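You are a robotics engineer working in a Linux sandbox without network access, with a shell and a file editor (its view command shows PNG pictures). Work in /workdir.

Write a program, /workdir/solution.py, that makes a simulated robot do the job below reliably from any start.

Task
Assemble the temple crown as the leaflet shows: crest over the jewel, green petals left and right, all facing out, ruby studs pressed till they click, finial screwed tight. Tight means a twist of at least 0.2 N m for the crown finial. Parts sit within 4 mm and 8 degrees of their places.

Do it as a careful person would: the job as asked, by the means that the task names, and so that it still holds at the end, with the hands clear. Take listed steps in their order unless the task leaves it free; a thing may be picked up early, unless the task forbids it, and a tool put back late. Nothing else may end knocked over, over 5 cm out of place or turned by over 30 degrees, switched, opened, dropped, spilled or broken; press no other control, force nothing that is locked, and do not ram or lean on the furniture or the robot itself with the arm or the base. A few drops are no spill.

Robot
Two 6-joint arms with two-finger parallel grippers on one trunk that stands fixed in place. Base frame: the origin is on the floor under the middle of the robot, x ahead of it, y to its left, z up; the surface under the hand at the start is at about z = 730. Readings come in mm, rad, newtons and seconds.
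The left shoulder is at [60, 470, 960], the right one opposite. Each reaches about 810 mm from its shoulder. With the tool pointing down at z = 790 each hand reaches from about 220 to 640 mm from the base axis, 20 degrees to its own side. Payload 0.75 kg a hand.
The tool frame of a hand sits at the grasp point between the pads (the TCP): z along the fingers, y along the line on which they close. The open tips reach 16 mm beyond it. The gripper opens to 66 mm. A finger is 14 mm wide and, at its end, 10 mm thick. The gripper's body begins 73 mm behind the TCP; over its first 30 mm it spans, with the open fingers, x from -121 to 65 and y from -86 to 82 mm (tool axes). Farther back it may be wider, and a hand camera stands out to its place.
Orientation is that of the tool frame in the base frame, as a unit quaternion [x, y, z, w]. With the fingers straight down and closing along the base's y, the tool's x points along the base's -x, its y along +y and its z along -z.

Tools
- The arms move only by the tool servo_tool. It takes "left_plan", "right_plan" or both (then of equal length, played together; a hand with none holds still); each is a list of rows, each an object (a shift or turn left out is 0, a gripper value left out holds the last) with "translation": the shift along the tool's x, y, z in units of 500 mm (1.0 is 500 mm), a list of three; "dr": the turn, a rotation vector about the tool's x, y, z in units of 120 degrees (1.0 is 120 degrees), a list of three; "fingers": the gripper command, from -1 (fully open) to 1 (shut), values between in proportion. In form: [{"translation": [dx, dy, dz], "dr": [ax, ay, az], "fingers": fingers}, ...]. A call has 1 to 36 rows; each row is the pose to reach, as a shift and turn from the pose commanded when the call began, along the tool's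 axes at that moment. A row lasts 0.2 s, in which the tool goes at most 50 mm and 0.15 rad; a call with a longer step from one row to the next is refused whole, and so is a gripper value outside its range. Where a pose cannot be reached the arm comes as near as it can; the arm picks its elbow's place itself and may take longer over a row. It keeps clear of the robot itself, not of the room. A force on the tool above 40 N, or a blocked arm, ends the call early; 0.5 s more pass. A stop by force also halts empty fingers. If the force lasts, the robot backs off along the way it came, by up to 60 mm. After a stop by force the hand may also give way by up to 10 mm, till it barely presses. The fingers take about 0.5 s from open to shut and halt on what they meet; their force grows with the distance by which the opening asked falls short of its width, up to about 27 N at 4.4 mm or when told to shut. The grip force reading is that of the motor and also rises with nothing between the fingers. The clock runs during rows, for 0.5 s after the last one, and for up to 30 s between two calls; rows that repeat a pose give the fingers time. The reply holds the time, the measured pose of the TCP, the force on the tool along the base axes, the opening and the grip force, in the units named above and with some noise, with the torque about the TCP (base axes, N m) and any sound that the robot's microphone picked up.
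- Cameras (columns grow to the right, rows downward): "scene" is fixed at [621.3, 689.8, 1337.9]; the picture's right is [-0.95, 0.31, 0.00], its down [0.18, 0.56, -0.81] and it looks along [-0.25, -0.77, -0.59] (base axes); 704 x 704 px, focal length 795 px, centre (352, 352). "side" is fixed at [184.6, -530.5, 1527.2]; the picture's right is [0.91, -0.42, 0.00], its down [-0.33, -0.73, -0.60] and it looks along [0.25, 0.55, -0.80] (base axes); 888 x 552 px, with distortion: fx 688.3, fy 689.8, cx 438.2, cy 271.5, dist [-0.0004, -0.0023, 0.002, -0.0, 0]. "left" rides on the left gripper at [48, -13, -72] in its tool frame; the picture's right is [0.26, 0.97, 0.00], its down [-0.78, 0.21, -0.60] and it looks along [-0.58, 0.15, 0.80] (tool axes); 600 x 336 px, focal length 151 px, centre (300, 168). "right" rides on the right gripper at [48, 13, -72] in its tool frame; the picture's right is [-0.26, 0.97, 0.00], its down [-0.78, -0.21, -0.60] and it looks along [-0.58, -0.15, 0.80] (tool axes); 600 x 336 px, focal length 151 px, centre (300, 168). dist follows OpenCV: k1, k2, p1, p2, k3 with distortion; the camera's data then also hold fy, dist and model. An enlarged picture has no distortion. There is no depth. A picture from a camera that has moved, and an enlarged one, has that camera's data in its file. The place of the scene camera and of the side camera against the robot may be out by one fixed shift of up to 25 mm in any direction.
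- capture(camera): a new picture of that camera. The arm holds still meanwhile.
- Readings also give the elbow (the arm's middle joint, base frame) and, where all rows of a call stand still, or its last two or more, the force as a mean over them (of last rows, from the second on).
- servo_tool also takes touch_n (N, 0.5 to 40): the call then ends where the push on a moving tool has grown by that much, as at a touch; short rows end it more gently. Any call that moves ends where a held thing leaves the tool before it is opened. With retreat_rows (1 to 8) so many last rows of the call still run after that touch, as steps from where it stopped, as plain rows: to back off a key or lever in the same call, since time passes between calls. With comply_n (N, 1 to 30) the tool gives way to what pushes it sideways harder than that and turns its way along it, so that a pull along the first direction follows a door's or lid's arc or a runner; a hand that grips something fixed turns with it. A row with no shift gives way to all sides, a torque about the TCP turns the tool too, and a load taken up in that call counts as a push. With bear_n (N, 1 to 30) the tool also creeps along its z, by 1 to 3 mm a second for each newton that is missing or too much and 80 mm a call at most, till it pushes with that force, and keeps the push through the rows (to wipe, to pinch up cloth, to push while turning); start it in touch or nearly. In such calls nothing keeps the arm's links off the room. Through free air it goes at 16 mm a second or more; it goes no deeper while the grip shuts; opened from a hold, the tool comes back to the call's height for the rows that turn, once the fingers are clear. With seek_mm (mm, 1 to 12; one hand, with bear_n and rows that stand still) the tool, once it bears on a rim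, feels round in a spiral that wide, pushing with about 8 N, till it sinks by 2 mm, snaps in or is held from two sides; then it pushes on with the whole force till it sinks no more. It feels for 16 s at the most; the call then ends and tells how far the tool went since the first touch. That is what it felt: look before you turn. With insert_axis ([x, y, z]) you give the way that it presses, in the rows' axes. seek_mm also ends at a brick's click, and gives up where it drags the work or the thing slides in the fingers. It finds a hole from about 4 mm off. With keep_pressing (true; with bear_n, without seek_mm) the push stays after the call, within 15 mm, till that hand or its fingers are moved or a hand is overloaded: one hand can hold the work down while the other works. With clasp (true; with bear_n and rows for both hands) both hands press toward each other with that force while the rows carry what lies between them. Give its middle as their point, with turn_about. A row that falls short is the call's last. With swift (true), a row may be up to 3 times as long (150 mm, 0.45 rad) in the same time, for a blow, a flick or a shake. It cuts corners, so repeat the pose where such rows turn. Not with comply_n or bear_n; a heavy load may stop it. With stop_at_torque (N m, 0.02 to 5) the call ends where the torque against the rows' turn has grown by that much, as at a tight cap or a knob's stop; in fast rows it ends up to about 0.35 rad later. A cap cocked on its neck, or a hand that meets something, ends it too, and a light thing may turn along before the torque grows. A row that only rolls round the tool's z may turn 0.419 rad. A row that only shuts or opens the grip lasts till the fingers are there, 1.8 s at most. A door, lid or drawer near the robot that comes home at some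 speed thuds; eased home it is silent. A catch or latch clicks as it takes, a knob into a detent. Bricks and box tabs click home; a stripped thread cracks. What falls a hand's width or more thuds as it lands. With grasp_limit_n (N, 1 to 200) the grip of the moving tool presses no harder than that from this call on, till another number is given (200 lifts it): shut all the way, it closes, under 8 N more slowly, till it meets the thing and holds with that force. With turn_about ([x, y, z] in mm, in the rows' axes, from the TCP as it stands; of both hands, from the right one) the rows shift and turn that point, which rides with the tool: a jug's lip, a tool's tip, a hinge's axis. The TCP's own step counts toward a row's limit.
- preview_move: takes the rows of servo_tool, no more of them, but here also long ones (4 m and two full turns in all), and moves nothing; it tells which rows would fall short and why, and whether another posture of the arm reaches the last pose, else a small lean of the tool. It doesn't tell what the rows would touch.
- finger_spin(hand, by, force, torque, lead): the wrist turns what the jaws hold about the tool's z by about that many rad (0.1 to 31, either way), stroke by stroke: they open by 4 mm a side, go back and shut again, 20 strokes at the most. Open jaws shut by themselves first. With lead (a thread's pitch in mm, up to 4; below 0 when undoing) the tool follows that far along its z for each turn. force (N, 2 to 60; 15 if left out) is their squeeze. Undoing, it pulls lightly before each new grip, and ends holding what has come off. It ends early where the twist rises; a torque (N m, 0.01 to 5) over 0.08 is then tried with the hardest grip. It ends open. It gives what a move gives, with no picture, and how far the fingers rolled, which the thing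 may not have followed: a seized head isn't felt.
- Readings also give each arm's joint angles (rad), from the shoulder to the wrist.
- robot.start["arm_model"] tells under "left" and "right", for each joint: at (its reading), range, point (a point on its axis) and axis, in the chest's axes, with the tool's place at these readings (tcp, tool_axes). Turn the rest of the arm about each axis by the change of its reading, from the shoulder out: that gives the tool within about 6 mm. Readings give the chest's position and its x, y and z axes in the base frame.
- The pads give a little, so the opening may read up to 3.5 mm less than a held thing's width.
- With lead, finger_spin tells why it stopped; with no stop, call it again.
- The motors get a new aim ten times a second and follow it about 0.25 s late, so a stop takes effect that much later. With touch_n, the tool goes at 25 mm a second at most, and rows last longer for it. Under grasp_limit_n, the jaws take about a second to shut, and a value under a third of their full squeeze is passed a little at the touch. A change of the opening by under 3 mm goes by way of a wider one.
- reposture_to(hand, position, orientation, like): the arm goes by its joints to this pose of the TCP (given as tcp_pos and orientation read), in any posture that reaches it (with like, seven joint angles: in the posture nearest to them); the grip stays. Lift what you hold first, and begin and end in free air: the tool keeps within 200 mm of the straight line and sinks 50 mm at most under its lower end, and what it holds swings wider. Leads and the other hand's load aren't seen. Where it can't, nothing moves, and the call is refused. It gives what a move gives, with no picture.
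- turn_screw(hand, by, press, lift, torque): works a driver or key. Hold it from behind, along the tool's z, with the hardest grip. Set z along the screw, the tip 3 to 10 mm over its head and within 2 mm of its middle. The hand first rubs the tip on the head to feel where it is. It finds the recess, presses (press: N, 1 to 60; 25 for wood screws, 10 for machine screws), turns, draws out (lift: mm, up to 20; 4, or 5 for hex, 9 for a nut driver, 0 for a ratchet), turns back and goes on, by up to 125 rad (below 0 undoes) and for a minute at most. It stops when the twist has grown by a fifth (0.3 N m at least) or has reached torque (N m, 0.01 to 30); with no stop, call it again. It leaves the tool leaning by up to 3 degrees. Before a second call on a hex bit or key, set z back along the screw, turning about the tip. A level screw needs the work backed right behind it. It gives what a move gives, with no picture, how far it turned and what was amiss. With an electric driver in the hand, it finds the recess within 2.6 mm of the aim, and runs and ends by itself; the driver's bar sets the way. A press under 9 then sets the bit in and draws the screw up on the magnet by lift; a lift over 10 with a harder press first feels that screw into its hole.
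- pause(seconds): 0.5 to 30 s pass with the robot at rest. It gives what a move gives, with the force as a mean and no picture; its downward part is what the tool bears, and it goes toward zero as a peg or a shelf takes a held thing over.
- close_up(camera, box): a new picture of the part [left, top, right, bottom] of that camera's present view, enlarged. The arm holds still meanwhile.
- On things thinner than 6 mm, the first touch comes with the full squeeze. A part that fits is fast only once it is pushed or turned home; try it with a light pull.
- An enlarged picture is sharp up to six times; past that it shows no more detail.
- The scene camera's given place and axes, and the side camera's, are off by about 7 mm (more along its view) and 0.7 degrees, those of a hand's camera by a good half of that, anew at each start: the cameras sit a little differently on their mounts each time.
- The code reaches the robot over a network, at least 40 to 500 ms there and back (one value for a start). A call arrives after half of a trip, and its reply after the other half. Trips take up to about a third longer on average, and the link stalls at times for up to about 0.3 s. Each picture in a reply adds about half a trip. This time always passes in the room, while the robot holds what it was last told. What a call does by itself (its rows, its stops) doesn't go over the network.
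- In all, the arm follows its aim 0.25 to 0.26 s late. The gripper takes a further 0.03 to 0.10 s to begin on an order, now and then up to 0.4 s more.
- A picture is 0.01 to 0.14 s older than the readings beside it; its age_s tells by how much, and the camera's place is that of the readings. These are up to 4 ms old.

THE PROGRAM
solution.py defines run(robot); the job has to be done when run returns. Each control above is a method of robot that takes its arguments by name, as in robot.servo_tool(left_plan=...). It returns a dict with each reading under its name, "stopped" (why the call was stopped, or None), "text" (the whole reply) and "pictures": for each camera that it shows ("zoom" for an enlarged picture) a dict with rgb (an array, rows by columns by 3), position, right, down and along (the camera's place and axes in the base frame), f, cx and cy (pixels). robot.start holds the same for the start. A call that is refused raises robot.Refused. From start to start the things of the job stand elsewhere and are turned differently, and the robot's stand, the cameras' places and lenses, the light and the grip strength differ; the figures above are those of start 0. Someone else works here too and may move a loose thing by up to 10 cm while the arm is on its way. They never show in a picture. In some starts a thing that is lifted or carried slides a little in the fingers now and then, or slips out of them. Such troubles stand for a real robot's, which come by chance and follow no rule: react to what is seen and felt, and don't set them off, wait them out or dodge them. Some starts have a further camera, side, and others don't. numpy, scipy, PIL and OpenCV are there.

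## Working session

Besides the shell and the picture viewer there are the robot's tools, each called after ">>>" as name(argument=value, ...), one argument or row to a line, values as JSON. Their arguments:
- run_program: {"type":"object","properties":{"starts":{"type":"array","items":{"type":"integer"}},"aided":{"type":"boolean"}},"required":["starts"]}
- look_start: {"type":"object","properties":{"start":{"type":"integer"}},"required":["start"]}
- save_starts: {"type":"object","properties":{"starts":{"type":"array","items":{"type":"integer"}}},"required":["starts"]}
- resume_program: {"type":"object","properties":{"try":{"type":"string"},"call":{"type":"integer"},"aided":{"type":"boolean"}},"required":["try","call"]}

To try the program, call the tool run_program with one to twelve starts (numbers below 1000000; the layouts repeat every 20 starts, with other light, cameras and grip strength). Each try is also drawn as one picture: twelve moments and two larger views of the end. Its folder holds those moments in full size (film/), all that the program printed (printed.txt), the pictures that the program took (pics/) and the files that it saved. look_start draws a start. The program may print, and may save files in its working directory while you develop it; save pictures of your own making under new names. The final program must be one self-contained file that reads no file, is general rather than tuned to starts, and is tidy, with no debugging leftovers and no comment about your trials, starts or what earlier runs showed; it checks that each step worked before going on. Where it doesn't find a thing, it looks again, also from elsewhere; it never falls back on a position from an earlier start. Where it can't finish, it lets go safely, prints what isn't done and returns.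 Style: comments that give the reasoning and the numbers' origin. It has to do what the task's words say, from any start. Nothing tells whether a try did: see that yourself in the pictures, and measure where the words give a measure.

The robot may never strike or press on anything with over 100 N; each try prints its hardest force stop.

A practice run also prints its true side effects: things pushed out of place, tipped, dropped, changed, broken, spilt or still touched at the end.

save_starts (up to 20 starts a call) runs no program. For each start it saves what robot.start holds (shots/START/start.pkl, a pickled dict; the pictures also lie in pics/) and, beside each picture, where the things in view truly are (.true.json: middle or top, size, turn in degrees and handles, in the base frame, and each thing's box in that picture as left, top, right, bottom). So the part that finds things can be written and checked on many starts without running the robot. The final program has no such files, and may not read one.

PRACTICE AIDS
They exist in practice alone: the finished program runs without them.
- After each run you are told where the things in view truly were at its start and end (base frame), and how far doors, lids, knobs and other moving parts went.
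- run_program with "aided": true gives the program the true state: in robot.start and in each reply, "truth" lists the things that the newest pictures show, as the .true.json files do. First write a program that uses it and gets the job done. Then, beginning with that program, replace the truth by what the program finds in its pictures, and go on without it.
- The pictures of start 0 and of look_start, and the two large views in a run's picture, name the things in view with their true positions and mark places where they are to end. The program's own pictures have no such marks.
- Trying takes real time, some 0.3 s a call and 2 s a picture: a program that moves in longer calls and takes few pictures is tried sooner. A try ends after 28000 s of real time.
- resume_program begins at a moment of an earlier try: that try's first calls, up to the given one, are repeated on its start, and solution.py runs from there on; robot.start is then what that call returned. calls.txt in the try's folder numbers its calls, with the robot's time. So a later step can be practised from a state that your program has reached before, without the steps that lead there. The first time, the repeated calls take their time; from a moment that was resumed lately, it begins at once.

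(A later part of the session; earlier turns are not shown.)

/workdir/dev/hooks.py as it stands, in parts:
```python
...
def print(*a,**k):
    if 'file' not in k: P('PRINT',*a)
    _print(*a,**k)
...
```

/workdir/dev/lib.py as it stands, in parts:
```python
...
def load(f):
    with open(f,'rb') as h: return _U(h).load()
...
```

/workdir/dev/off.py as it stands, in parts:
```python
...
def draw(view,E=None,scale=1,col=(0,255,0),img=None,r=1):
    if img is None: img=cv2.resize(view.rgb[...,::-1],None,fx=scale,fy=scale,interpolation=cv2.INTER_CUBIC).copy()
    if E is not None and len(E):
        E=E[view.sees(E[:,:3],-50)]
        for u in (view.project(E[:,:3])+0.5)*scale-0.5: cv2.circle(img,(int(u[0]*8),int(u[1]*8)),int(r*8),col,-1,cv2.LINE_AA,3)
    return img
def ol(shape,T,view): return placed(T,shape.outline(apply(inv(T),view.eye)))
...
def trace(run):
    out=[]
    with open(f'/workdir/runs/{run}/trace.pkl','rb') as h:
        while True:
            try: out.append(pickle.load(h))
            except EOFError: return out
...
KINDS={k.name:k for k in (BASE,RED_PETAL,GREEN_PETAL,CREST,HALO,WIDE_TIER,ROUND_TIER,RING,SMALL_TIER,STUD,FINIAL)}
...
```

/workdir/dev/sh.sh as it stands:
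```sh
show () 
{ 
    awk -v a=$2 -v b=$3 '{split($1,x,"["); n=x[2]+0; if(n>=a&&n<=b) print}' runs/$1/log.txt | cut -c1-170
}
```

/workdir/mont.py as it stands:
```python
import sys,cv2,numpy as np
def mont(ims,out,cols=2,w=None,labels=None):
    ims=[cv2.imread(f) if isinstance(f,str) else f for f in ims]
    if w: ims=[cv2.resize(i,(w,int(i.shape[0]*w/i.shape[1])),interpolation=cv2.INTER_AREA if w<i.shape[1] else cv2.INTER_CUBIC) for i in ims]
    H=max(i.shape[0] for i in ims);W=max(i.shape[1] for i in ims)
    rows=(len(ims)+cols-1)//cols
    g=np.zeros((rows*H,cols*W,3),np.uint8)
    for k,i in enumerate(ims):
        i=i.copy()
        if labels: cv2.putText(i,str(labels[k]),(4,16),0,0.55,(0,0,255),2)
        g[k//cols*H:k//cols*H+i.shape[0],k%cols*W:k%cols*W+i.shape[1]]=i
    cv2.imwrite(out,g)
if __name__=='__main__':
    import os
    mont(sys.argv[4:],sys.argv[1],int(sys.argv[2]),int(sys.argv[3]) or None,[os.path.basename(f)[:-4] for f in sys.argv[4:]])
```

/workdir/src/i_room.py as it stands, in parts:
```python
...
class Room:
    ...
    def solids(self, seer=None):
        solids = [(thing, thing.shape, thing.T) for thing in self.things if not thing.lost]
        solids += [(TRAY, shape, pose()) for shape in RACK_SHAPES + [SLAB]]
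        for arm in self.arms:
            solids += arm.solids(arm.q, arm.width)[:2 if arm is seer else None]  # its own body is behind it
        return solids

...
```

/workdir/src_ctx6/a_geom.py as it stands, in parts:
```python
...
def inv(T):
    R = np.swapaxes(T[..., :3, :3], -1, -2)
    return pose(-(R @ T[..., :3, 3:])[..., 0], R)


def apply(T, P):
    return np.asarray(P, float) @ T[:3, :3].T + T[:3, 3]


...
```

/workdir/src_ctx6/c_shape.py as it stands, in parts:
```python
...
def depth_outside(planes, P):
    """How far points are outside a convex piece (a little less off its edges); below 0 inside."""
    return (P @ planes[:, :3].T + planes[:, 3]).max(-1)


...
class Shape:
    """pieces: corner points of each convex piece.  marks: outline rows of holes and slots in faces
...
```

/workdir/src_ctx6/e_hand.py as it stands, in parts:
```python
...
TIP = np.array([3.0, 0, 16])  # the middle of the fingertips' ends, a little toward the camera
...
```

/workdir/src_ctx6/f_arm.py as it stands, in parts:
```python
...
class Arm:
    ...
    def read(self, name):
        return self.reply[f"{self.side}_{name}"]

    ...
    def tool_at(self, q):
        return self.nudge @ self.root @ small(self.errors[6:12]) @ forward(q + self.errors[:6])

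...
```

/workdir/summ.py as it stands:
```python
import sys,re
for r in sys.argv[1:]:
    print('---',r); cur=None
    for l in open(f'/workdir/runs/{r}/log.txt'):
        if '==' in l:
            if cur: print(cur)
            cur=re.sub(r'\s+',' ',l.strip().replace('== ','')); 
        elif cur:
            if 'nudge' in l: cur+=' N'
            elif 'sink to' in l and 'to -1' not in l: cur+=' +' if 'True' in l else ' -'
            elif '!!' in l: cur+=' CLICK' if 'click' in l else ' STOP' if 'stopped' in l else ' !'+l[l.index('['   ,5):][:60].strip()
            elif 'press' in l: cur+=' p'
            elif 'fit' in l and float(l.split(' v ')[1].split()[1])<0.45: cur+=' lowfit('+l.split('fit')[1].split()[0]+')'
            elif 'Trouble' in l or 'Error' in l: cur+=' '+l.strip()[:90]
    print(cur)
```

View /workdir/runs/020_start0/film/10_816s.png

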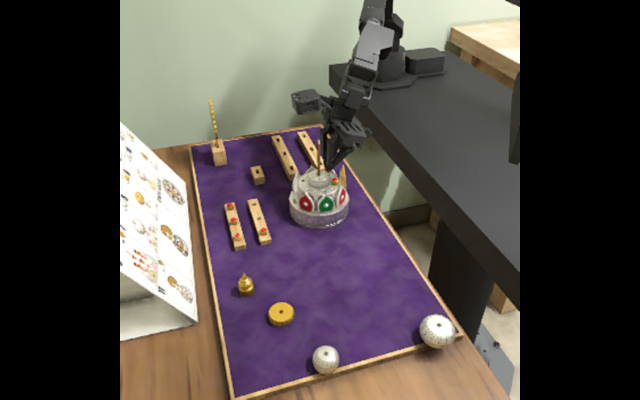

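```bash
cd /workdir && rm -f v/a.png && cat > t31.py <<'E'
exec(open('dev/off.py').read())
def tr(run,ck,a,b,step=1):
    J=load(f'runs/{run}/ck_{ck}.pkl'); arms={A.side:A for A in J.arms}
    for t in trace(run):
        if a<=t['n']<=b and (t['n']-a)%step==0:
            A=arms[t['side']]; T=A.tool_at(t['q']); G=A.tool_at(t['goal']); AI=A.tool_at(t['aims'][-1])
            print(t['n'],t['by'][0][:5],t['by'][1][:7],'tip',apply(T,TIP),'aim',apply(AI,TIP),'F',t['F'],'w',t['w'])
    return J
if __name__=='__main__':
    tr('020_start0',509,532,540); tr('020_start0',509,556,568);tr('020_start0',509,586,600)
    vs,th=load('runs/020_start0/p0531_rubystud.pkl')
    ims=[]
    for v in vs:
        img=draw(v)
        for n,T in th: img=draw(v,ol(KINDS[n].shape,T,v),img=img,r=0.7)
        ims.append(cv2.resize(img,None,fx=700/img.shape[0],fy=700/img.shape[0]))
    cv2.imwrite('v/a.png',np.hstack(ims))
E
python3 t31.py
```

```text
532 steer descend tip [-24.3 -16.6  95. ] aim [-23.3 -15.8  93.3] F [-3.7 -4.6  0.2] w 11.3
533 steer descend tip [-25.7 -18.1  89.8] aim [-24.9 -17.9  88.5] F [-3.2 -6.6  0.3] w 11.3
534 steer descend tip [-25.9 -17.8  89.6] aim [-24.7 -18.6  86.9] F [-4.7 -5.6  2. ] w 11.3
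535 steer descend tip [-25.5 -17.8  89.4] aim [-27.4 -23.5  80.6] F [-1.2  1.1  9.8] w 11.3
536 steer descend tip [-25.5 -17.9  89.5] aim [-28.3 -24.1  78.9] F [-1.9 -0.6 10.1] w 11.3
537 steer descend tip [-25.4 -17.9  89.5] aim [-28.7 -24.8  77.4] F [-0.8  1.  11.7] w 11.3
538 steer descend tip [-25.4 -17.9  89.5] aim [-29.4 -26.2  75.9] F [ 0.2  2.1 11. ] w 11.3
539 steer descend tip [-25.5 -17.7  89.4] aim [-27.  -22.2  79.1] F [-4.5 -6.4  9.5] w 11.3
540 steer descend tip [-25.5 -17.8  89.5] aim [-26.9 -23.4  77.8] F [-1.9 -1.3  9.6] w 11.3
556 steer descend tip [-25.  -18.2  89.4] aim [-39.9 -39.5  48.9] F [ 1.3  4.3 29.3] w 11.3
557 bear enter tip [-24.9 -18.4  89.5] aim [-44.  -44.7  41.3] F [ 0.7  2.5 29.3] w 11.4
558 relax insert tip [-25.2 -18.3  89.4] aim [-38.5 -34.7  58.5] F [ 1.1  3.8 18.4] w 11.3
559 follo glide tip [-31.9 -25.3  85.5] aim [-36.2 -30.5  78.4] F [0.6 0.3 4.5] w 11.3
560 follo glide tip [-37.2 -32.3  84.9] aim [-35.9 -29.7  94. ] F [-1.  -0.2 -1.6] w 11.3
561 follo glide tip [-37.1 -32.1  97.6] aim [-35.6 -29.  110.2] F [ 0.4 -1.3 -1.7] w 11.3
562 follo glide tip [-37.1 -32.1 100.9] aim [-35.5 -28.8 113.9] F [ 0.1  0.8 -3.5] w 11.3
563 steer descend tip [-28.5 -21.4  94.1] aim [-29.2 -20.2 101.5] F [ 3.1  6.  -1.9] w 11.3
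564 steer descend tip [-24.9 -21.3  90.6] aim [-26.  -16.3  90.1] F [-2.3 -5.1  0.1] w 11.3
565 steer descend tip [-23.9 -19.6  90.1] aim [-27.6 -14.1  87.7] F [-3.8 -8.6  3.3] w 11.3
566 steer descend tip [-23.9 -19.6  90.2] aim [-32.2 -17.7  81. ] F [-0.5 -1.8  8. ] w 11.3
567 steer descend tip [-23.9 -19.7  90.1] aim [-34.3 -17.2  79.1] F [ 0.2 -3.2 10.4] w 11.3
568 steer descend tip [-23.8 -19.6  90. ] aim [-36.5 -16.7  77.2] F [ 1.2 -3.1 12. ] w 11.3
586 steer descend tip [-24.3 -19.1  90. ] aim [-72.9 -13.2  45.2] F [  3.8 -12.4  28.5] w 11.3
587 steer descend tip [-24.4 -18.8  89.8] aim [-74.5 -13.5  43.5] F [  5.9 -10.2  29.9] w 11.3
588 bear enter tip [-24.8 -18.6  89.9] aim [-75.7 -20.1  36. ] F [ 5.7 -8.4 30.9] w 11.3
589 relax insert tip [-25.6 -18.3  90.1] aim [-70.7  -9.6  53.3] F [  4.2 -10.5  22.5] w 11.3
590 follo glide tip [-51.7  -8.8  82.1] aim [-68.7  -5.   73.2] F [ 5.  -1.5  5.5] w 11.3
591 follo glide tip [-60.3 -12.4  82.2] aim [-68.3  -3.8  92.9] F [ 1.9 -0.8 -3.4] w 11.3
592 follo glide tip [-63.1 -10.3  99.2] aim [-67.9  -2.6 112.4] F [ 1.  -0.5 -3.1] w 11.3
593 follo glide tip [-63.8 -10.  101.9] aim [-67.9  -2.5 115.1] F [ 1.2  0.  -3. ] w 11.3
594 follo glide tip [-68.1  -3.5 138. ] aim [-68.5   0.5 150.8] F [ 0.5  0.3 -3. ] w 11.3
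595 follo swing tip [-69.   -4.8  90.3] aim [-69.5  -5.9  95.1] F [ 3.   4.4 -0.5] w 11.3
597 steer descend tip [-39.6 -12.3  89.5] aim [-31.  -17.2  95.2] F [ 0.7  4.7 -0.8] w 11.3
598 steer descend tip [-33.4 -13.8  89.1] aim [-19.8 -21.8  95.3] F [-0.9  5.3 -0.5] w 11.3
599 steer descend tip [-20.2 -21.7  89.1] aim [-14.5 -24.8  95.3] F [ 1.3  4.7 -1.6] w 11.3
```

View /workdir/v/a.png

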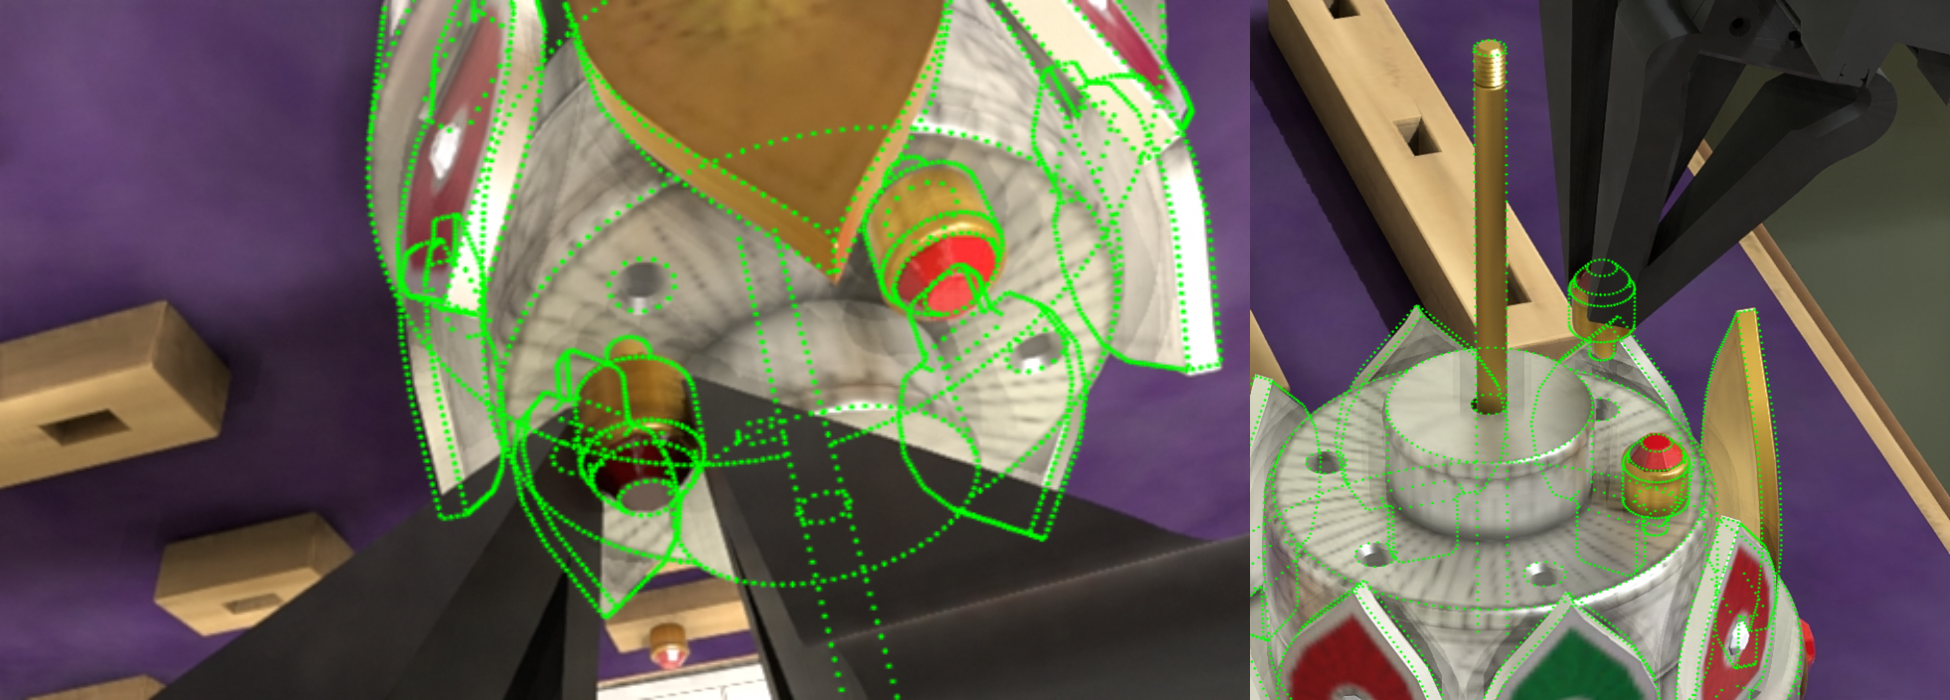

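```bash
cd /workdir && rm -f v/a.png && cat > t32.py <<'E'
exec(open('dev/off.py').read())
def near(run,ck,pk,n,w=None,show=True):
    J=load(f'runs/{run}/ck_{ck}.pkl'); arms={A.side:A for A in J.arms}
    t=[t for t in trace(run) if t['n']==n][0]; A=arms[t['side']]
    vs,th=load(glob.glob(f'runs/{run}/p{pk:04d}_*.pkl')[0])
    T=A.tool_at(t['q']); print('tool',T[:3,3],'x',T[:3,0].round(2).tolist(),'y',T[:3,1].round(2).tolist(),'z',T[:3,2].round(2).tolist())
    out=[]
    for k,(o,sh,S) in enumerate(A.solids(t['q'],t['w'])):
        fine=Shape(sh.pieces,spacing=0.5 if k<2 else 3)
        for name,TT in th[1:]:
            P=apply(inv(TT)@S,fine.points); d=np.min([depth_outside(p,P) for p in KINDS[name].shape.planes],0)
            out.append((round(float(d.min()),1),['f+','f-','body','l1','l2'][k],name,apply(inv(T)@S,fine.points[d.argmin()]),apply(S,fine.points[d.argmin()])))
    for o in sorted(out,key=lambda o:o[0])[:5]: print(o)
if __name__=='__main__': near('020_start0',509,531,535); near('020_start0',509,531,567)
E
python3 t32.py
```

```text
tool [-27.9 -17.9 105.5] x [-0.94, -0.03, -0.33] y [-0.03, 1.0, 0.0] z [0.33, 0.01, -0.94]
(2.2, 'f+', 'wide tier', array([-2.8,  8.2, 14. ]), array([-20.9,  -9.6,  93.1]))
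(5.8, 'f+', 'crest', array([ 13.2,  17.3, -13.4]), array([-45.3,  -1.1, 113.9]))
(9.3, 'f-', 'red petal', array([  8.1, -10.3,  11.1]), array([-31.7, -28.3,  92.4]))
(9.7, 'f-', 'wide tier', array([-2. , -5.7, 16. ]), array([-20.7, -23.4,  91. ]))
(14.0, 'f+', 'base', array([-29. ,  15.4, -52. ]), array([-18. ,  -2.3, 164.1]))
tool [-26.4 -19.8 106.2] x [-0.94, -0.01, -0.34] y [-0.01, 1.0, 0.0] z [0.34, 0.01, -0.94]
(1.4, 'f+', 'wide tier', array([-2.4,  8.2, 15. ]), array([-19.2, -11.5,  92.9]))
(7.0, 'f+', 'crest', array([ 13.4,  18.2, -14.4]), array([-44.1,  -1.8, 115.4]))
(8.7, 'f-', 'red petal', array([  8.9, -10.3,  11.1]), array([-30.9, -30.1,  92.8]))
(10.0, 'f-', 'wide tier', array([-2. , -5.6, 16. ]), array([-19.1, -25.3,  91.8]))
(12.8, 'f+', 'base', array([-29. ,  18.3, -52. ]), array([-16.8,  -1.5, 165. ]))
```

```bash
cd /workdir && source dev/sh.sh; show 020_start8 464 560 | cut -c1-150; echo; for s in 0 1 5 8 10 14; do echo "start $s base shares:"; grep "fit base" runs/020_start$s/log.txt | awk '{printf "%s ",$8}' | cut -c1-420; echo; done
```

```text
[464 732]   fit base 2 v 1378 0.61 [-0.2 -0.4 -0.4] [-0.1  0.  -0.3]
[464 732]   fit wide tier 2 v 683 0.76 [-0.2  0.1 -0. ] [ 0.1 -0.   0.2]
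[464 732]   verdict ruby stud 191 0.77
[464 732] DONE ruby stud truth [([391.0, 7.0, 822.0], -143.0, 0)] model [390.5   6.9 822. ] base [-0.3 -0.7] 0.2 cpu 148
[464 732] checkpoint 464 
[464 732] == ruby stud [130. -50.  12.] -> [-29.6  15.6  73.8] R 2.4 lean 15
[468 748]   verdict ruby stud 93 0.55
[474 754]   verdict ruby stud 81 0.52
[479 759]   descend [ 1.9  1.  18.2] -> [-0.8 -0.6 -3.2] in 5 turn [0.1 0.1 0.2]
[480 760]   grip 0 w 10.9 f 31.8 moved [0.4 0.3 0.1]
[488 773]   fit base 1 v 492 0.55 [-0.1 -0.1 -0. ] [ 0.  -0.1  0.2]
[488 773]   fit wide tier 1 v 90 0.65 [-0.2 -0.1  0.3] [ 0.   0.  -5.4]
[488 773]   fit ruby stud 1 v 23 0.23 [ 0.2  0.2 -5.8] [ -5.5 -36.9  -0.2]
[493 780]   descend [-0.9 -1.  21.3] -> [ 0.1 -0.5  7.6] in 5 turn [ 0.   0.5 -0.2]
[497 784]   sink to 3 True [-0.5 -1.9  0.7] in 4 F [-1.2, -0.6, 3.3]
[497 784]   sink to 1 True [-0.5 -1.9  0.7] in 0 F [-1.2, -0.6, 3.3]
[498 785]    !! servo_tool None ['heard: snap']
[498 785]    press 3 [-0.8 -1.8 -0.5] F [1.0, 0.7, 7.3] w 11.0
[500 787]   grip 20.0 w 20.0 f 0.1 moved [0.2 0.6 0.1]
[505 791]   fit base 2 v 1499 0.48 [ 0.4 -0.1 -0.3] [-0.2  0.   0. ]
[505 791] PRINT Trouble with the ruby stud: the base isn't where it was.
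[508 791]   fit base 3 v 3997 0.73 [ 0.4  0.3 -0.1] [ 0.1 -0.  -0.1]
[512 824]   fit base 1 v 916 0.52 [-0.2 -0.2 -0.1] [-0.  -0.  -0.1]
[512 824]   fit wide tier 1 v 451 0.7 [1.3 0.2 0.4] [0.1 0.1 4.8]
[512 824]   verdict ruby stud 134 0.77
[513 828]   grip 0 w 0.0 f 25.1 moved [0.8 0.1 0.2]
[517 832]   descend [ 0.9  1.9 66.2] -> [ 0.2 -0.5  6.7] in 4 turn [-0.1 -0.1  0.1]
[522 837]   sink to -3 False [ 1.  -2.2  0.6] in 5 F [2.3, -2.2, 11.8]
[529 845] PRINT Trouble with the ruby stud: the ruby stud doesn't click.
[534 857]   fit base 1 v 1082 0.61 [-0.   0.2  0. ] [ 0.1 -0.   0.1]
[534 857]   fit wide tier 1 v 453 0.71 [-0.1  0.   0.3] [ 0.1  0.  -0. ]
[534 857]   verdict ruby stud 131 0.77
[535 860]   grip 0 w 0.1 f 24.7 moved [ 0.3  1.  -0.5]
[539 865]   descend [ 4.8  0.  59.9] -> [ 0.  -0.1  7.2] in 4 turn [ 0.  -0.1 -0.1]
[543 868]   sink to -3 False [-0.4  0.4  0.1] in 4 F [0.4, 1.1, 7.6]
[551 877] PRINT Trouble with the ruby stud: the ruby stud doesn't click.
[554 879]   fit base 1 v 981 0.58 [ 0.  -0.1 -0.1] [ 0.1 -0.1 -0. ]
[554 879]   fit wide tier 1 v 403 0.67 [-0.2 -0.2  0.1] [0.  0.  0.4]
[554 879]   verdict ruby stud 126 0.74
[555 884]   grip 0 w 0.0 f 25.0 moved [-0.4 -0.1 -0.6]
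[559 888]   descend [-0.1  0.2 55.6] -> [-0.5 -0.3  7.6] in 4 turn [-0.2  0.1 -0. ]

start 0 base shares:
0.81 0.82 0.78 0.88 0.82 0.7 0.73 0.69 0.71 0.7 0.71 0.69 0.68 0.61 0.64 0.68 0.67 0.8 0.62 0.61 0.53 0.57 0.15 0.11 0.11 0.07 0.09 0.09 

start 1 base shares:
0.83 0.77 0.78 0.76 0.88 0.76 0.75 0.74 0.71 0.71 0.69 0.68 0.69 0.67 0.85 0.65 0.66 0.62 0.64 0.59 0.66 0.65 0.62 0.56 0.65 0.59 0.6 0.59 0.52 0.61 0.54 0.78 0.67 0.79 0.68 0.77 0.64 0.8 0.76 0.33 0.8 

start 5 base shares:
0.83 0.79 0.79 0.75 0.78 0.74 0.76 0.7 0.69 0.64 0.67 0.64 0.62 0.62 0.81 0.65 0.67 0.56 0.64 0.57 0.52 0.6 0.55 0.58 0.6 0.63 0.51 0.59 0.6 0.78 0.58 0.73 0.49 0.61 0.47 0.73 0.58 0.61 0.61 0.68 0.66 0.72 0.73 0.73 0.72 0.75 0.72 0.13 0.42 0.45 0.39 0.59 0.55 

start 8 base shares:
0.79 0.81 0.77 0.83 0.75 0.79 0.77 0.63 0.63 0.67 0.71 0.67 0.69 0.63 0.61 0.7 0.63 0.77 0.56 0.62 0.61 0.55 0.48 0.73 0.52 0.61 0.58 0.62 0.64 

start 10 base shares:
0.85 0.86 0.77 0.75 0.82 0.74 0.67 0.65 0.72 0.68 0.62 0.63 0.66 0.64 0.64 0.85 0.68 0.61 0.65 0.67 0.63 0.65 0.59 0.62 0.65 0.63 0.63 0.64 0.61 0.64 0.54 0.7 0.57 0.74 0.62 0.63 0.6 0.75 0.75 0.73 0.74 0.73 0.74 0.73 0.72 0.74 0.72 0.72 0.67 0.71 0.76 

start 14 base shares:
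0.84 0.84 0.8 0.73 0.74 0.72 0.71 0.71 0.72 0.73 0.68 0.69 0.71 0.75 0.84 0.71 0.65 0.62 0.64 0.48 0.63 0.6 0.72 0.64 0.61 0.65 0.69 0.69 0.49 0.6 0.65 0.47 0.74 0.49 0.75 0.63 0.62 0.64 
```

```bash
cd /workdir && python3 summ.py 020_start1 020_start5 020_start14 020_start10 | sed 's/PRINT Trouble with the//g; s/heard: //g' | cut -c1-190; for s in 1 5 10 14; do grep DONE runs/020_start$s/log.txt | sed 's/.*base//; s/cpu.*//' | tr -d '\n'; echo; done
```

```text
--- 020_start1
[112 333] crest [ 100. -160. 20.] -> [-52. 0. 36.] R 2.2 lean -23 - N + p
[154 395] red petal [ -50. -150. 20.] -> [ -50. -150. 20.] R 10.6 lean 0 + + p + p
[193 461] red petal [ -50. -150. 20.] -> [38.7 37.6 36.1] L 4.9 lean 23 - N + p
[237 524] red petal [ 20. -150. 20.] -> [-34.2 39.1 36.3] L 1.6 lean 30 - N + p
[280 591] red petal [ 20. -220. 20.] -> [ 38.8 -35.2 36. ] R 1.4 lean 30 + + p + p
[320 655] red petal [ -50. -290. 20.] -> [-34.6 -34.5 36. ] R 3.0 lean 30 + + p
[356 705] green petal [ 20. -290. 20.] -> [ 2.8 54.2 36. ] R 1.5 lean -30 + + p
[395 775] green petal [ -50. -220. 20.] -> [ 2.2 -50. 35.8] R 0.6 lean -30 + + p
[432 838] wide tier [ 6. 126.9 1.4] -> [ 3. 3.4 35.7] L 0.5 lean 30 + + p + p
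[485 927] ruby stud [130. 50. 12.] -> [-24.9 -13.3 74.3] L 1.9 lean 7 + !['snap'] + p
[525 999] ruby stud [130. -50. 12.] -> [ 3.6 -29.4 74.2] R 0.3 lean 23 + + p + !['snap'] p
[568 1064] ruby stud [180. -50. 12.] -> [ 32.7 -12.6 74.3] R 1.5 lean 30 + + !['snap'] p
[607 1128] ruby stud [130. 0. 12.] -> [32.2 20.7 74.3] L 0.2 lean 15 + !['snap'] + p
[645 1198] ruby stud [180. 50. 12.] -> [ 2.6 35.5 74.1] L 0.2 lean 15 + + !['snap'] p
[682 1265] ruby stud [180. 0. 12.] -> [-25.8 17.9 74.2] L 3.3 lean 23 - N - N - STOP N - N - N - N [862 1517]  ruby stud: the ruby stud sits askew in the fingers. - N + p
[886 1550] ruby stud [130. 50. 12.] -> [-37.1 13.1 74.4] L 2.0 lean 15 + !['snap'] + p
[924 1609] round tier [ 69.7 239.2 0.9] -> [-6.8 -0.2 91.8] L -0.3 lean -7 + + p
[965 1680] beaded ring [148.9 280.3 0.4] -> [ -7.3 -0.2 123.7] L -0.3 lean 0 + + p
[1006 1747] small tier [ 86.5 419.3 11.7] -> ('offer', array([-1.4, 0.9, 1.2, 2.4, 1.7, 0.9]), array([ -59.4, -110.4, 315. ])) L 16.5 lean -135
[1025 1794] small tier [ -51.4 -113. 309.6] -> [ -7.5 -1. 136.5] R -0.1 lean 7 + + p
[1070 1865] finial [191. 105.9 -0.1] -> [ -7.7 -1.1 163.7] L 1.3 lean 0 - STOP lowfit(base) [1116 1972]  finial: the base isn't where it was. [1123 1988]  finial: the finial is on the spindl
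--- 020_start5
[98 259] crest [ 100. -160. 20.] -> [-52. 0. 36.] R 0.7 lean -30 + + p
[133 312] red petal [ 20. -220. 20.] -> [36.6 36.6 36. ] R 0.6 lean -30 + + p
[172 363] red petal [ -50. -290. 20.] -> [-37.2 36.6 35.8] R 2.5 lean -23 - N + + p
[223 426] red petal [ 20. -150. 20.] -> [ 36.7 -36.5 36.1] R 1.5 lean -23 - N + p + p
[270 488] red petal [ -50. -150. 20.] -> [-36. -36.3 35.9] R 2.2 lean 30 + + p
[307 534] green petal [ 20. -290. 20.] -> [-0. 52.9 36. ] R 1.1 lean 30 + + p
[344 584] green petal [ -50. -220. 20.] -> [ 1. -50. 36.] R 0.6 lean -30 - N + p
[381 641] wide tier [-26.9 146. 0.1] -> [ 0.9 1.5 35.8] L 0.6 lean 30 + + p + p
[428 717] ruby stud [130. -50. 12.] -> [ 1.3 33. 74.1] R -0.1 lean 7 - !['snap'] N + p
[468 781] ruby stud [130. 0. 12.] -> [-26.4 17.8 74. ] R 1.3 lean 23 - N STOP [522 856]  ruby stud: the right hand was stopped on its way down. - N + p
[548 889] ruby stud [180. -50. 12.] -> [-26.2 18. 74.2] R 1.3 lean 23 + !['snap'] + p
[584 935] ruby stud [130. 0. 12.] -> [-26.8 -12.5 74.1] R 0.9 lean 7 + !['snap'] + p
[621 985] ruby stud [130. 50. 12.] -> [ -0.6 -32.1 74. ] R 0.3 lean 15 + + !['snap'] p + p
[662 1039] ruby stud [180. 0. 12.] -> [ 29.3 -17.3 74.2] R 0.3 lean 23 + + p + !['snap'] p
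[701 1088] ruby stud [180. 50. 12.] -> [32.6 15.7 74.1] R 2.0 lean 23 + !['snap'] + p + p
[741 1149] round tier [ 60.4 399.4 -15.1] -> [ 1.9 0.5 91.2] L 0.2 lean 23 + + p
[786 1227] beaded ring [ 57.9 318.8 -0. ] -> [ 2.3 1.1 123.3] L 0.2 lean 23 + + p
[830 1287] small tier [197.2 256.1 0.8] -> [ 2.3 1.3 136.7] L 0.3 lean 23 + + p [874 1348]  small tier: the base isn't where it was.
[879 1359] finial [118.1 200.9 0.3] -> [-94. 110. 0.] L 5.6 lean 0 + p
[910 1422] finial [-94. 110. 0.] -> [ 2.3 0.9 164. ] R -0.2 lean 0 - STOP STOP STOP STOP STOP STOP STOP STOP STOP STOP STOP STOP STOP STOP STOP STOP STOP lowfit(base) [1714 2518]  finial: th
--- 020_start14
[84 208] crest [ 100. -160. 20.] -> [-52. 0. 36.] R 2.2 lean -23 + + p
[123 261] red petal [ -50. -150. 20.] -> [ -50. -150. 20.] R 8.3 lean 0 - N + p
[161 317] red petal [ -50. -150. 20.] -> [37.2 36.7 35.9] L 2.6 lean 30 + + p
[197 365] red petal [ 20. -150. 20.] -> [-36.2 37.2 36. ] R 2.3 lean 23 - N + p
[240 421] red petal [ 20. -220. 20.] -> [ 35.7 -35.6 36. ] R 1.2 lean 30 + + p
[276 472] red petal [ -50. -290. 20.] -> [-38. -35.6 35.9] R 1.1 lean 30 + + p
[312 516] green petal [ 20. -290. 20.] -> [-1.2 53.1 36.1] R 2.7 lean 38 - N + p
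[355 570] green petal [ -50. -220. 20.] -> [ -1.9 -50.2 35.9] R 0.6 lean -30 - N + p + p
[397 627] wide tier [-11.1 260.2 0.1] -> [-2.1 2.4 35.8] L 0.6 lean 30 + + p + p
[443 704] ruby stud [130. 50. 12.] -> [-2.7 35.2 74.1] L 0.3 lean 23 + + !['snap'] p
[483 763] ruby stud [130. 0. 12.] -> [-31.6 18.8 74.2] L 3.2 lean 23 + + !['snap'] p + p
[524 823] ruby stud [130. -50. 12.] -> [-30.9 -13.4 74.1] R 4.5 lean 15 - N + p !['snap'] -
[587 918] ruby stud [180. -50. 12.] -> [ -2.7 -31.1 74.4] R 1.9 lean -38 + - p !['snap'] -
[649 1010] ruby stud [180. 0. 12.] -> [ 27. -14.6 74.5] R 6.1 lean 45 + + !['snap'] p
[694 1071] ruby stud [180. 50. 12.] -> [26.7 18. 74.2] L 1.7 lean 30 + !['snap'] + p [747 1161]  ruby stud: the base isn't where it was. - [775 1208]  ruby stud: the ruby stud doesn't click.
--- 020_start10
[118 299] crest [ 100. -160. 20.] -> [-52. 0. 36.] R 0.7 lean -30 - N + p + p
[161 357] red petal [ 20. -220. 20.] -> [37. 37.2 36.2] R 0.6 lean -30 + + p + p
[197 401] red petal [ -50. -290. 20.] -> [-36.5 37.3 36.1] R 2.3 lean -23 + + p + p + p
[237 449] red petal [ 20. -150. 20.] -> [ 36.8 -36.1 35.8] R 1.5 lean -23 + + p + p
[276 497] red petal [ -50. -150. 20.] -> [-37.1 -34.6 35.9] R 2.0 lean 30 - N + p
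[318 543] green petal [ 20. -290. 20.] -> [ 0.7 53.5 36.2] R 0.5 lean -23 - N - N + p + p
[383 622] green petal [ -50. -220. 20.] -> [ -1.3 -50.6 35.6] R 0.6 lean -30 + + p
[420 672] wide tier [ 35.2 383. -3.2] -> [-0.2 1.8 35.6] L 0.3 lean 30 + - p + p + p
[470 747] ruby stud [130. 50. 12.] -> [16.6 30.9 74.1] L 1.0 lean 30 + + !['snap'] p
[525 819] ruby stud [130. -50. 12.] -> [-28.3 19.1 74. ] R 3.8 lean 7 + + !['snap'] p
[563 880] ruby stud [130. 0. 12.] -> [-27.3 -14.5 74. ] R 1.0 lean 15 !['snap'] + + p
[603 934] ruby stud [180. -50. 12.] -> [ 1.8 -30.4 74. ] R -0.0 lean 15 - !['snap'] N + p + p
[644 982] ruby stud [180. 0. 12.] -> [ 29.8 -14.1 74. ] R 0.3 lean 23 + + !['snap'] p
[683 1033] ruby stud [180. 50. 12.] -> [29.2 19.7 74.3] R 2.8 lean 15 + !['snap'] + p
[722 1081] round tier [-62.1 283. 0.4] -> [-0.2 1.1 91.7] L 0.3 lean 23 + + p + p
[770 1159] beaded ring [210.3 242.9 0.2] -> [ 0.8 -0. 123.4] L 0.3 lean 23 + + p + p
[812 1218] small tier [ 76.2 235.9 0.3] -> [ 1. 0.1 136.4] L 0.3 lean 23 + + p
[852 1263] finial [222.2 166. 0.4] -> [-94. 70. 0.] L 6.5 lean 23 + p
[885 1304] finial [-94. 70. 0.] -> [ 0.9 -0.6 163.5] R -0.3 lean 0 - STOP STOP STOP STOP
[1175 1758] halo [ 175. -275. 20.] -> [49.3 -5.6 35.3] R -0.4 lean 0 + + p + p
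 [1.3 1.6] -1.1  [2.1 2.1] -0.6  [2.3 1.9] -0.4  [2.4 2.1] -0.4  [2.6 2.2] -0.3  [2.5 2.1] -0.3  [3.  3.3] -0.1  [3.4 3.2] 0.0  [3.7 3.2] 0.0  [3.8 3.3] 0.1  [3.6 3.6] 0.0  [3.1 2.8] -0.4  [3.4 2.9] 0.2  [-6.4 -0.1] -0.7  [-6.9  0.2] -0.8  [-7.2 -0.6] -1.0  [-7.2 -0.4] -1.1 
 [-0.1 -0.1] -0.1  [-0.4 -0.2] -0.0  [0.1 0.4] -0.2  [0.5 0.9] 0.5  [0.6 0.9] 0.6  [1.  2.1] 0.2  [1.  1.6] 0.3  [ 1.7 -0.1] -0.3  [1.8 0.1] -0.5  [2.8 1.3] -0.8  [2.4 0.8] -0.9  [2.8 1.4] -0.7  [2.9 1.4] -0.6  [2.  0.6] -1.2  [2.4 0.8] -0.8  [2.5 1.2] -0.9  [2.5 0.5] -0.9 
 [0.2 0.5] -0.1  [-0.   0.4] -0.4  [0.5 1.2] -0.8  [0.3 1.6] -1.0  [-0.1  1.6] -0.9  [-0.4  1.5] -1.1  [-0.3  1.9] -1.0  [0.6 2.2] -1.5  [0.7 2.3] -1.4  [0.7 2.3] -1.6  [0.8 2.5] -1.5  [0.7 1.9] -2.0  [0.5 2.4] -2.0  [0.1 1.4] -2.7  [1.  0.4] -2.5  [1.3 0.7] -2.6  [1.4 0.3] -2.4  [-2.5 -0.3] -5.8  [-2.2 -0.2] -5.6 
 [0.3 0. ] -0.1  [0.4 0.2] -0.4  [-1.   1.2] 0.0  [-1.2  1.3] -0.0  [-1.3  1.2] -0.1  [-1.9  1.8] 0.1  [-2.1  2.5] -0.2  [-2.3  2. ] -0.1  [-2.   2.1] 0.4  [-2.1  2. ] 0.0  [-1.9  2.4] 0.1  [-1.5  2.5] -0.0  [-2.4  3.3] -0.3 
```

```bash
cd /workdir && source dev/sh.sh; show 020_start10 885 1176 | grep -v "fit wide\|grip 36\|stop" | sed 's/\[\([0-9]*\) [0-9]*\] */\1 /; s/  */ /g' | cut -c1-125 | awk '!/^[0-9]* roll/ || NR<40 || (NR%3==0)' | head -120
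```

```text
885 == finial [-94. 70. 0.] -> [ 0.9 -0.6 163.5] R -0.3 lean 0
889 fit finial 1 v 219 0.76 [1.5 0.7 0. ] [-0.1 -1.1 -0.2]
889 verdict finial 219 0.76
893 fit finial 1 v 213 0.77 [-0.4 -0.1 0.1] [0.1 0.4 1.1]
893 verdict finial 213 0.77
898 descend [-0.6 -0.9 25.2] -> [-0.1 -0.2 -0.6] in 5 turn [-1.2 -0.1 0.1]
899 grip 0 w 24.7 f 33.2 moved [0.5 1.8 0.1]
909 fit base 3 v 2001 0.75 [-0.4 0.4 0.1] [-0. 0.1 -0.3]
909 fit finial 3 v 189 0.62 [ 0. -0.6 -1.4] [-1.6 -0.3 0.3]
915 descend [-0.5 -1.5 21.4] -> [-0.3 0. 8.9] in 6 turn [ 0.3 -0.1 0.1]
918 sink to 4.8 False [0.3 1.2 6.3] in 3 F [-0.2, 0.1, 9.3]
922 fit base 3 v 1842 0.75 [-0.3 0.9 0.2] [-0. 0. 0.]
922 fit finial 3 v 205 0.65 [ 0.1 -0.2 0. ] [-1.8 0.1 -0.4]
922 thread 0 [ 0.1 -0.2 6.3] F [-1.3, -1.3, 5.8] w 24.7
924 roll q6 -1.665 tip [-0.4 -0.9 5.4] w 24.4 F [0.7, 0.4, 6.1] M [-0.03, -0.06, 0.1]
925 roll q6 -0.811 tip [-1.1 -0.8 4.9] w 24.4 F [0.0, -0.3, 3.8] M [0.0, -0.19, 0.11]
926 roll q6 0.042 tip [-1.7 -0.2 4.6] w 24.4 F [0.2, 0.6, 6.8] M [-0.1, -0.27, 0.11]
927 roll q6 0.893 tip [-1.6 0.5 4.4] w 24.7 F [-1.0, -2.6, 4.0] M [-0.01, -0.19, 0.09]
928 roll q6 1.740 tip [-0.9 0.7 4.1] w 24.7 F [0.7, -1.5, 2.5] M [0.16, -0.26, 0.05]
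929 roll q6 2.487 tip [-0.1 0.5 3.7] w 24.7 F [0.9, 0.6, 4.5] M [0.08, -0.31, 0.1]
937 fit base 3 v 3881 0.73 [-0.6 -0.3 -0.1] [-0.1 0.1 0.3]
937 fit finial 3 v 286 0.78 [-0.2 0.1 -0.7] [-0.2 0.3 0. ]
937 verdict finial 286 0.78
937 height 5.3 q6 -2.500 tip [0.5 1.3 5.3] w 35.5 F [2.0, 2.8, 0.4] M [-0.04, 0.02, -0.06]
941 descend [0. 1.9 0.6] -> [0.3 0.3 0.2] in 4 turn [ 0.1 -0.1 0.1]
942 grip 0 w 24.8 f 33.2 moved [-1. -0.7 -0.3]
944 roll q6 -1.637 tip [-1. -0.1 5.3] w 24.8 F [-0.9, -1.6, 3.9] M [0.05, -0.08, 0.07]
945 roll q6 -0.785 tip [-0.5 0.3 5.1] w 24.8 F [1.4, 1.4, 4.7] M [0.07, 0.07, 0.09]
946 roll q6 0.068 tip [0.2 0.1 4.9] w 24.8 F [1.7, 1.2, 6.2] M [-0.08, -0.1, 0.11]
947 roll q6 0.913 tip [ 0.5 -0.7 4.7] w 24.8 F [2.5, 2.3, 8.3] M [-0.12, -0.09, 0.08]
948 roll q6 1.766 tip [ 0.4 -1.3 4.9] w 24.8 F [2.6, 0.2, 7.0] M [-0.07, -0.1, 0.11]
949 roll q6 2.493 tip [-0.2 -1.5 4.8] w 24.8 F [0.7, -1.3, 5.8] M [-0.02, -0.27, 0.12]
957 fit base 3 v 3931 0.74 [-0.3 -0.3 -0. ] [-0. 0. -0.1]
957 fit finial 3 v 264 0.74 [-0. 0.1 -0.6] [ 0. 0.2 -0. ]
957 verdict finial 264 0.74
957 height 4.7 q6 -2.493 tip [-0.8 -1.1 4.9] w 35.6 F [-1.3, -1.6, 0.0] M [0.03, -0.04, -0.06]
958 descend [-0.6 -1.1 -0.1] -> [ 0.1 0.2 -0.3] in 1 turn [-0.2 0.1 0.1]
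959 grip 0 w 24.3 f 32.9 moved [ 0.4 -0. -0.2]
961 roll q6 -1.656 tip [ 0.3 -0.4 4.2] w 24.3 F [2.0, 1.5, 8.7] M [0.05, 0.04, 0.06]
964 roll q6 0.900 tip [-0.9 0.1 3.8] w 24.3 F [-0.3, -0.4, 6.2] M [0.04, -0.03, 0.1]
974 fit base 3 v 3885 0.73 [-0.1 0. -0. ] [-0. 0. -0.1]
974 fit finial 3 v 256 0.73 [ 0. 0. -0.8] [-0. -0.3 -0. ]
974 verdict finial 256 0.73
974 height 3.9 q6 -2.500 tip [-0.2 0.1 4.1] w 36.5 F [-2.4, -3.0, -1.6] M [0.03, -0.04, -0.08]
974 descend [-0.2 -0.1 -0.1] -> [-0.2 -0.1 -0.1] in 0 turn [-0.1 0.1 0. ]
975 grip 0 w 24.5 f 32.7 moved [ 0.7 0.1 -0.3]
977 roll q6 -1.666 tip [ 0.6 -0.2 3.6] w 24.5 F [0.9, -0.4, 9.5] M [-0.02, 0.02, 0.09]
980 roll q6 0.885 tip [-0.4 0.2 3.3] w 24.5 F [1.6, -0.8, 9.2] M [0.01, 0.04, 0.11]
990 fit base 3 v 3959 0.74 [-0. 0.2 0. ] [-0. -0. 0.]
990 fit finial 3 v 277 0.79 [-0.1 0.1 -0.8] [0.1 0. 0. ]
990 verdict finial 277 0.79
990 height 3.1 q6 -2.499 tip [0.3 0.8 3.5] w 35.2 F [0.8, 1.0, 1.3] M [-0.04, 0.0, -0.09]
993 descend [0.4 0.4 0.1] -> [-0.1 -0.2 -0.8] in 3 turn [-0.3 0. 0.1]
994 grip 0 w 24.6 f 32.8 moved [ 0.2 -0.1 0. ]
996 roll q6 -1.666 tip [-0.1 -0.1 2.5] w 24.6 F [2.7, 2.0, 6.5] M [-0.07, -0.01, 0.09]
999 roll q6 0.887 tip [-0.2 -0.1 1.9] w 24.6 F [4.0, 3.4, 9.7] M [-0.03, 0.06, 0.11]
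1009 fit base 3 v 3913 0.73 [-0.2 -0.1 -0.1] [ 0. 0. -0.1]
1009 fit finial 3 v 254 0.71 [ 0.1 -0. -0.7] [-0. -0. -0.]
1009 verdict finial 254 0.71
1009 height 2.3 q6 -2.498 tip [-1.3 -1.7 1. ] w 35.8 F [-1.7, -1.9, -1.5] M [-0.03, 0.03, -0.07]
1012 descend [-1.2 -2. -1.7] -> [ 0.8 1.2 -0.6] in 3 turn [ 0.2 -0.3 0.2]
1013 grip 0 w 24.5 f 33.4 moved [ 0.3 -0.4 0.2]
1015 roll q6 -1.665 tip [ 0.6 -1.3 2. ] w 24.5 F [-0.8, -2.2, 3.2] M [0.16, -0.18, 0.08]
1018 roll q6 0.890 tip [-2.1 -0.5 1.5] w 24.5 F [-1.6, -2.2, 3.5] M [0.23, 0.09, 0.08]
1028 fit base 3 v 3866 0.72 [-0.3 -0.9 -0.1] [-0. 0. -0.9]
1028 fit finial 3 v 247 0.72 [-0. 0. -0.9] [0.1 0.1 0. ]
1028 verdict finial 247 0.72
1028 height 1.3 q6 -2.498 tip [0.8 0.9 2.1] w 36.3 F [-0.6, 0.3, -0.8] M [-0.01, -0.08, -0.06]
1030 descend [0.9 0.6 0.3] -> [-0.2 0.4 -1.3] in 2 turn [-0.1 -0. 0.6]
1031 grip 0 w 24.3 f 33.1 moved [ 0.1 -0.7 0. ]
1033 roll q6 -1.665 tip [-0.3 0.2 0.4] w 24.3 F [-0.5, 0.0, 6.3] M [-0.08, 0.0, 0.09]
1036 roll q6 0.891 tip [-0.1 0.2 -0.1] w 24.3 F [1.7, 0.3, 5.5] M [-0.15, -0.03, 0.09]
1046 fit base 3 v 3896 0.74 [-0.1 0.1 0. ] [-0. 0. -0.1]
1046 fit finial 3 v 254 0.73 [ 0. -0. -0.8] [-0.1 -0.4 -0. ]
1046 verdict finial 254 0.73
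1046 height 0.6 q6 -2.498 tip [0.1 0.4 0.7] w 35.6 F [-0.1, 0.5, -0.2] M [0.04, -0.04, -0.07]
1046 descend [ 0.2 0.1 -0.3] -> [ 0.2 0.1 -0.3] in 0 turn [ 0.2 0.1 -0. ]
1047 grip 0 w 24.6 f 33.2 moved [-0. -0.2 -0.2]
1049 roll q6 -1.666 tip [-0.1 0.2 0.6] w 24.6 F [1.0, 0.6, 6.6] M [0.02, 0.06, 0.11]
1052 roll q6 0.699 tip [-0.2 0.1 0.5] w 24.6 F [-1.1, -0.8, -0.5] M [0.01, -0.09, -0.28]
1054 tighten q6 0.689 tip [-0.3 -0. 0.4] w 24.4 F [0.9, -0.1, 17.0] M [0.1, -0.08, 0.09]
1055 tighten q6 0.691 tip [-0.3 -0. 0.4] w 24.4 F [-0.5, -0.9, 16.5] M [0.13, -0.06, 0.26]
1056 tighten q6 0.707 tip [-0.2 -0. 0.2] w 24.4 F [-0.7, -1.4, 16.5] M [0.09, -0.08, 0.31]
1057 tighten q6 0.711 tip [-0.2 0.1 0.2] w 24.4 F [2.2, 1.8, 18.6] M [-0.17, -0.03, 0.28]
1058 tighten q6 0.731 tip [-0.3 0.1 -0.4] w 24.6 F [-0.4, -1.4, 15.9] M [0.09, -0.06, 0.34]
1059 tighten q6 0.733 tip [-0.3 0.1 -0.4] w 24.5 F [2.0, 2.5, 18.2] M [-0.15, -0.03, 0.35]
1060 tighten q6 0.754 tip [-0.4 0. -0.6] w 24.7 F [-0.3, -1.6, 16.6] M [0.14, -0.05, 0.27]
1061 tighten q6 0.761 tip [-0.4 -0. -0.7] w 24.7 F [-0.3, -1.2, 16.7] M [0.01, -0.08, 0.31]
1063 tighten q6 0.776 tip [-0.5 -0.1 -1.5] w 24.7 F [2.8, 2.0, 21.7] M [-0.08, -0.1, 0.21]
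1064 tighten q6 0.792 tip [-0.4 0.1 -2.1] w 24.7 F [2.3, 2.2, 21.3] M [-0.08, -0.1, 0.24]
1065 tighten q6 0.802 tip [-0.5 0.1 -2.2] w 24.7 F [2.1, 2.4, 21.3] M [-0.07, -0.04, 0.25]
1066 tighten q6 0.818 tip [-0.6 -0. -2.6] w 24.7 F [2.9, 3.0, 19.6] M [-0.12, -0.07, 0.27]
1067 tighten q6 0.825 tip [-0.6 -0.2 -2.8] w 24.7 F [2.9, 1.8, 20.5] M [0.04, -0.14, 0.27]
1068 tighten q6 0.836 tip [-0.7 -0.2 -3. ] w 24.7 F [2.7, 2.8, 19.3] M [-0.06, -0.13, 0.26]
1069 tighten q6 0.848 tip [-0.8 -0.3 -3.2] w 24.7 F [3.2, 2.0, 19.2] M [-0.04, -0.09, 0.23]
1070 tighten q6 0.861 tip [-0.8 -0. -3.5] w 24.7 F [1.7, 2.2, 20.4] M [-0.04, -0.13, 0.23]
1072 tighten q6 0.876 tip [-0.9 -0.3 -4.5] w 24.7 F [1.5, 1.4, 26.1] M [-0.03, -0.23, 0.22]
1073 tighten q6 0.883 tip [-1. -0.3 -4.7] w 24.7 F [-0.6, -1.2, 26.1] M [-0.02, -0.25, 0.2]
1074 tighten q6 0.903 tip [-1. -0.3 -4.8] w 24.7 F [2.0, 0.9, 26.9] M [-0.05, -0.18, 0.27]
1075 tighten q6 0.915 tip [-0.8 -0.3 -5. ] w 24.7 F [3.2, 3.2, 29.8] M [-0.08, -0.05, 0.25]
1076 tighten q6 0.927 tip [-0.9 -0.3 -5.1] w 24.7 F [0.4, 1.3, 27.7] M [0.01, -0.29, 0.26]
1077 tighten q6 0.933 tip [-1. -0.3 -5.1] w 24.7 F [-0.1, -1.2, 26.3] M [0.01, -0.24, 0.23]
1078 tighten q6 0.950 tip [-1. -0.3 -5.1] w 24.8 F [0.4, -1.6, 25.9] M [0.05, -0.27, 0.27]
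1079 tighten q6 0.955 tip [-1. -0.4 -5.1] w 24.8 F [0.2, -0.9, 25.3] M [0.01, -0.23, 0.3]
1083 tighten q6 1.126 tip [-1.1 -0.3 -5.1] w 24.8 F [-0.3, 0.4, 16.6] M [0.04, -0.07, 0.02]
1084 tighten q6 1.127 tip [-1.1 -0.3 -5.1] w 24.8 F [-0.8, -2.0, 16.3] M [0.19, -0.09, 0.24]
1085 tighten q6 1.137 tip [-1.2 -0.3 -5.1] w 24.8 F [0.7, -2.0, 17.0] M [0.09, -0.06, 0.28]
1086 tighten q6 1.155 tip [-1.2 -0.3 -5.1] w 24.8 F [-1.4, -1.9, 16.8] M [0.11, -0.03, 0.31]
1087 tighten q6 1.159 tip [-1.1 -0.3 -5.1] w 24.8 F [2.5, 0.5, 18.5] M [-0.1, -0.02, 0.33]
1088 tighten q6 1.177 tip [-1.1 -0.3 -5.1] w 24.8 F [0.3, -1.7, 17.8] M [0.13, -0.08, 0.3]
1089 tighten q6 1.183 tip [-1.1 -0.3 -5.2] w 24.8 F [2.1, 0.9, 18.9] M [-0.15, 0.02, 0.33]
1090 tighten q6 1.199 tip [-1.1 -0.3 -5.2] w 24.8 F [-0.2, 0.3, 17.2] M [0.07, -0.08, 0.34]
1092 tighten q6 1.205 tip [-1.1 -0.3 -5.2] w 24.8 F [2.0, 1.6, 24.7] M [-0.14, -0.1, 0.37]
1093 tighten q6 1.218 tip [-1.1 -0.3 -5.2] w 24.8 F [2.1, 2.2, 25.1] M [-0.13, -0.1, 0.35]
1094 tighten q6 1.230 tip [-1.2 -0.3 -5.2] w 24.8 F [3.5, 1.9, 26.2] M [-0.17, -0.11, 0.33]
1095 tighten q6 1.245 tip [-1.2 -0.3 -5.2] w 24.8 F [1.3, 1.1, 25.0] M [-0.17, -0.1, 0.37]
1096 tighten q6 1.257 tip [-1.2 -0.3 -5.2] w 24.8 F [1.6, 0.4, 24.0] M [-0.12, -0.09, 0.37]
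1097 tighten q6 1.274 tip [-1.2 -0.3 -5.2] w 24.8 F [1.7, 0.3, 23.6] M [-0.14, -0.04, 0.38]
1098 tighten q6 1.277 tip [-1.2 -0.3 -5.2] w 24.8 F [-0.6, -3.0, 22.9] M [-0.05, -0.17, 0.35]
1099 tighten q6 1.290 tip [-1.2 -0.3 -5.2] w 24.8 F [0.1, -2.4, 22.9] M [-0.04, -0.15, 0.31]
```

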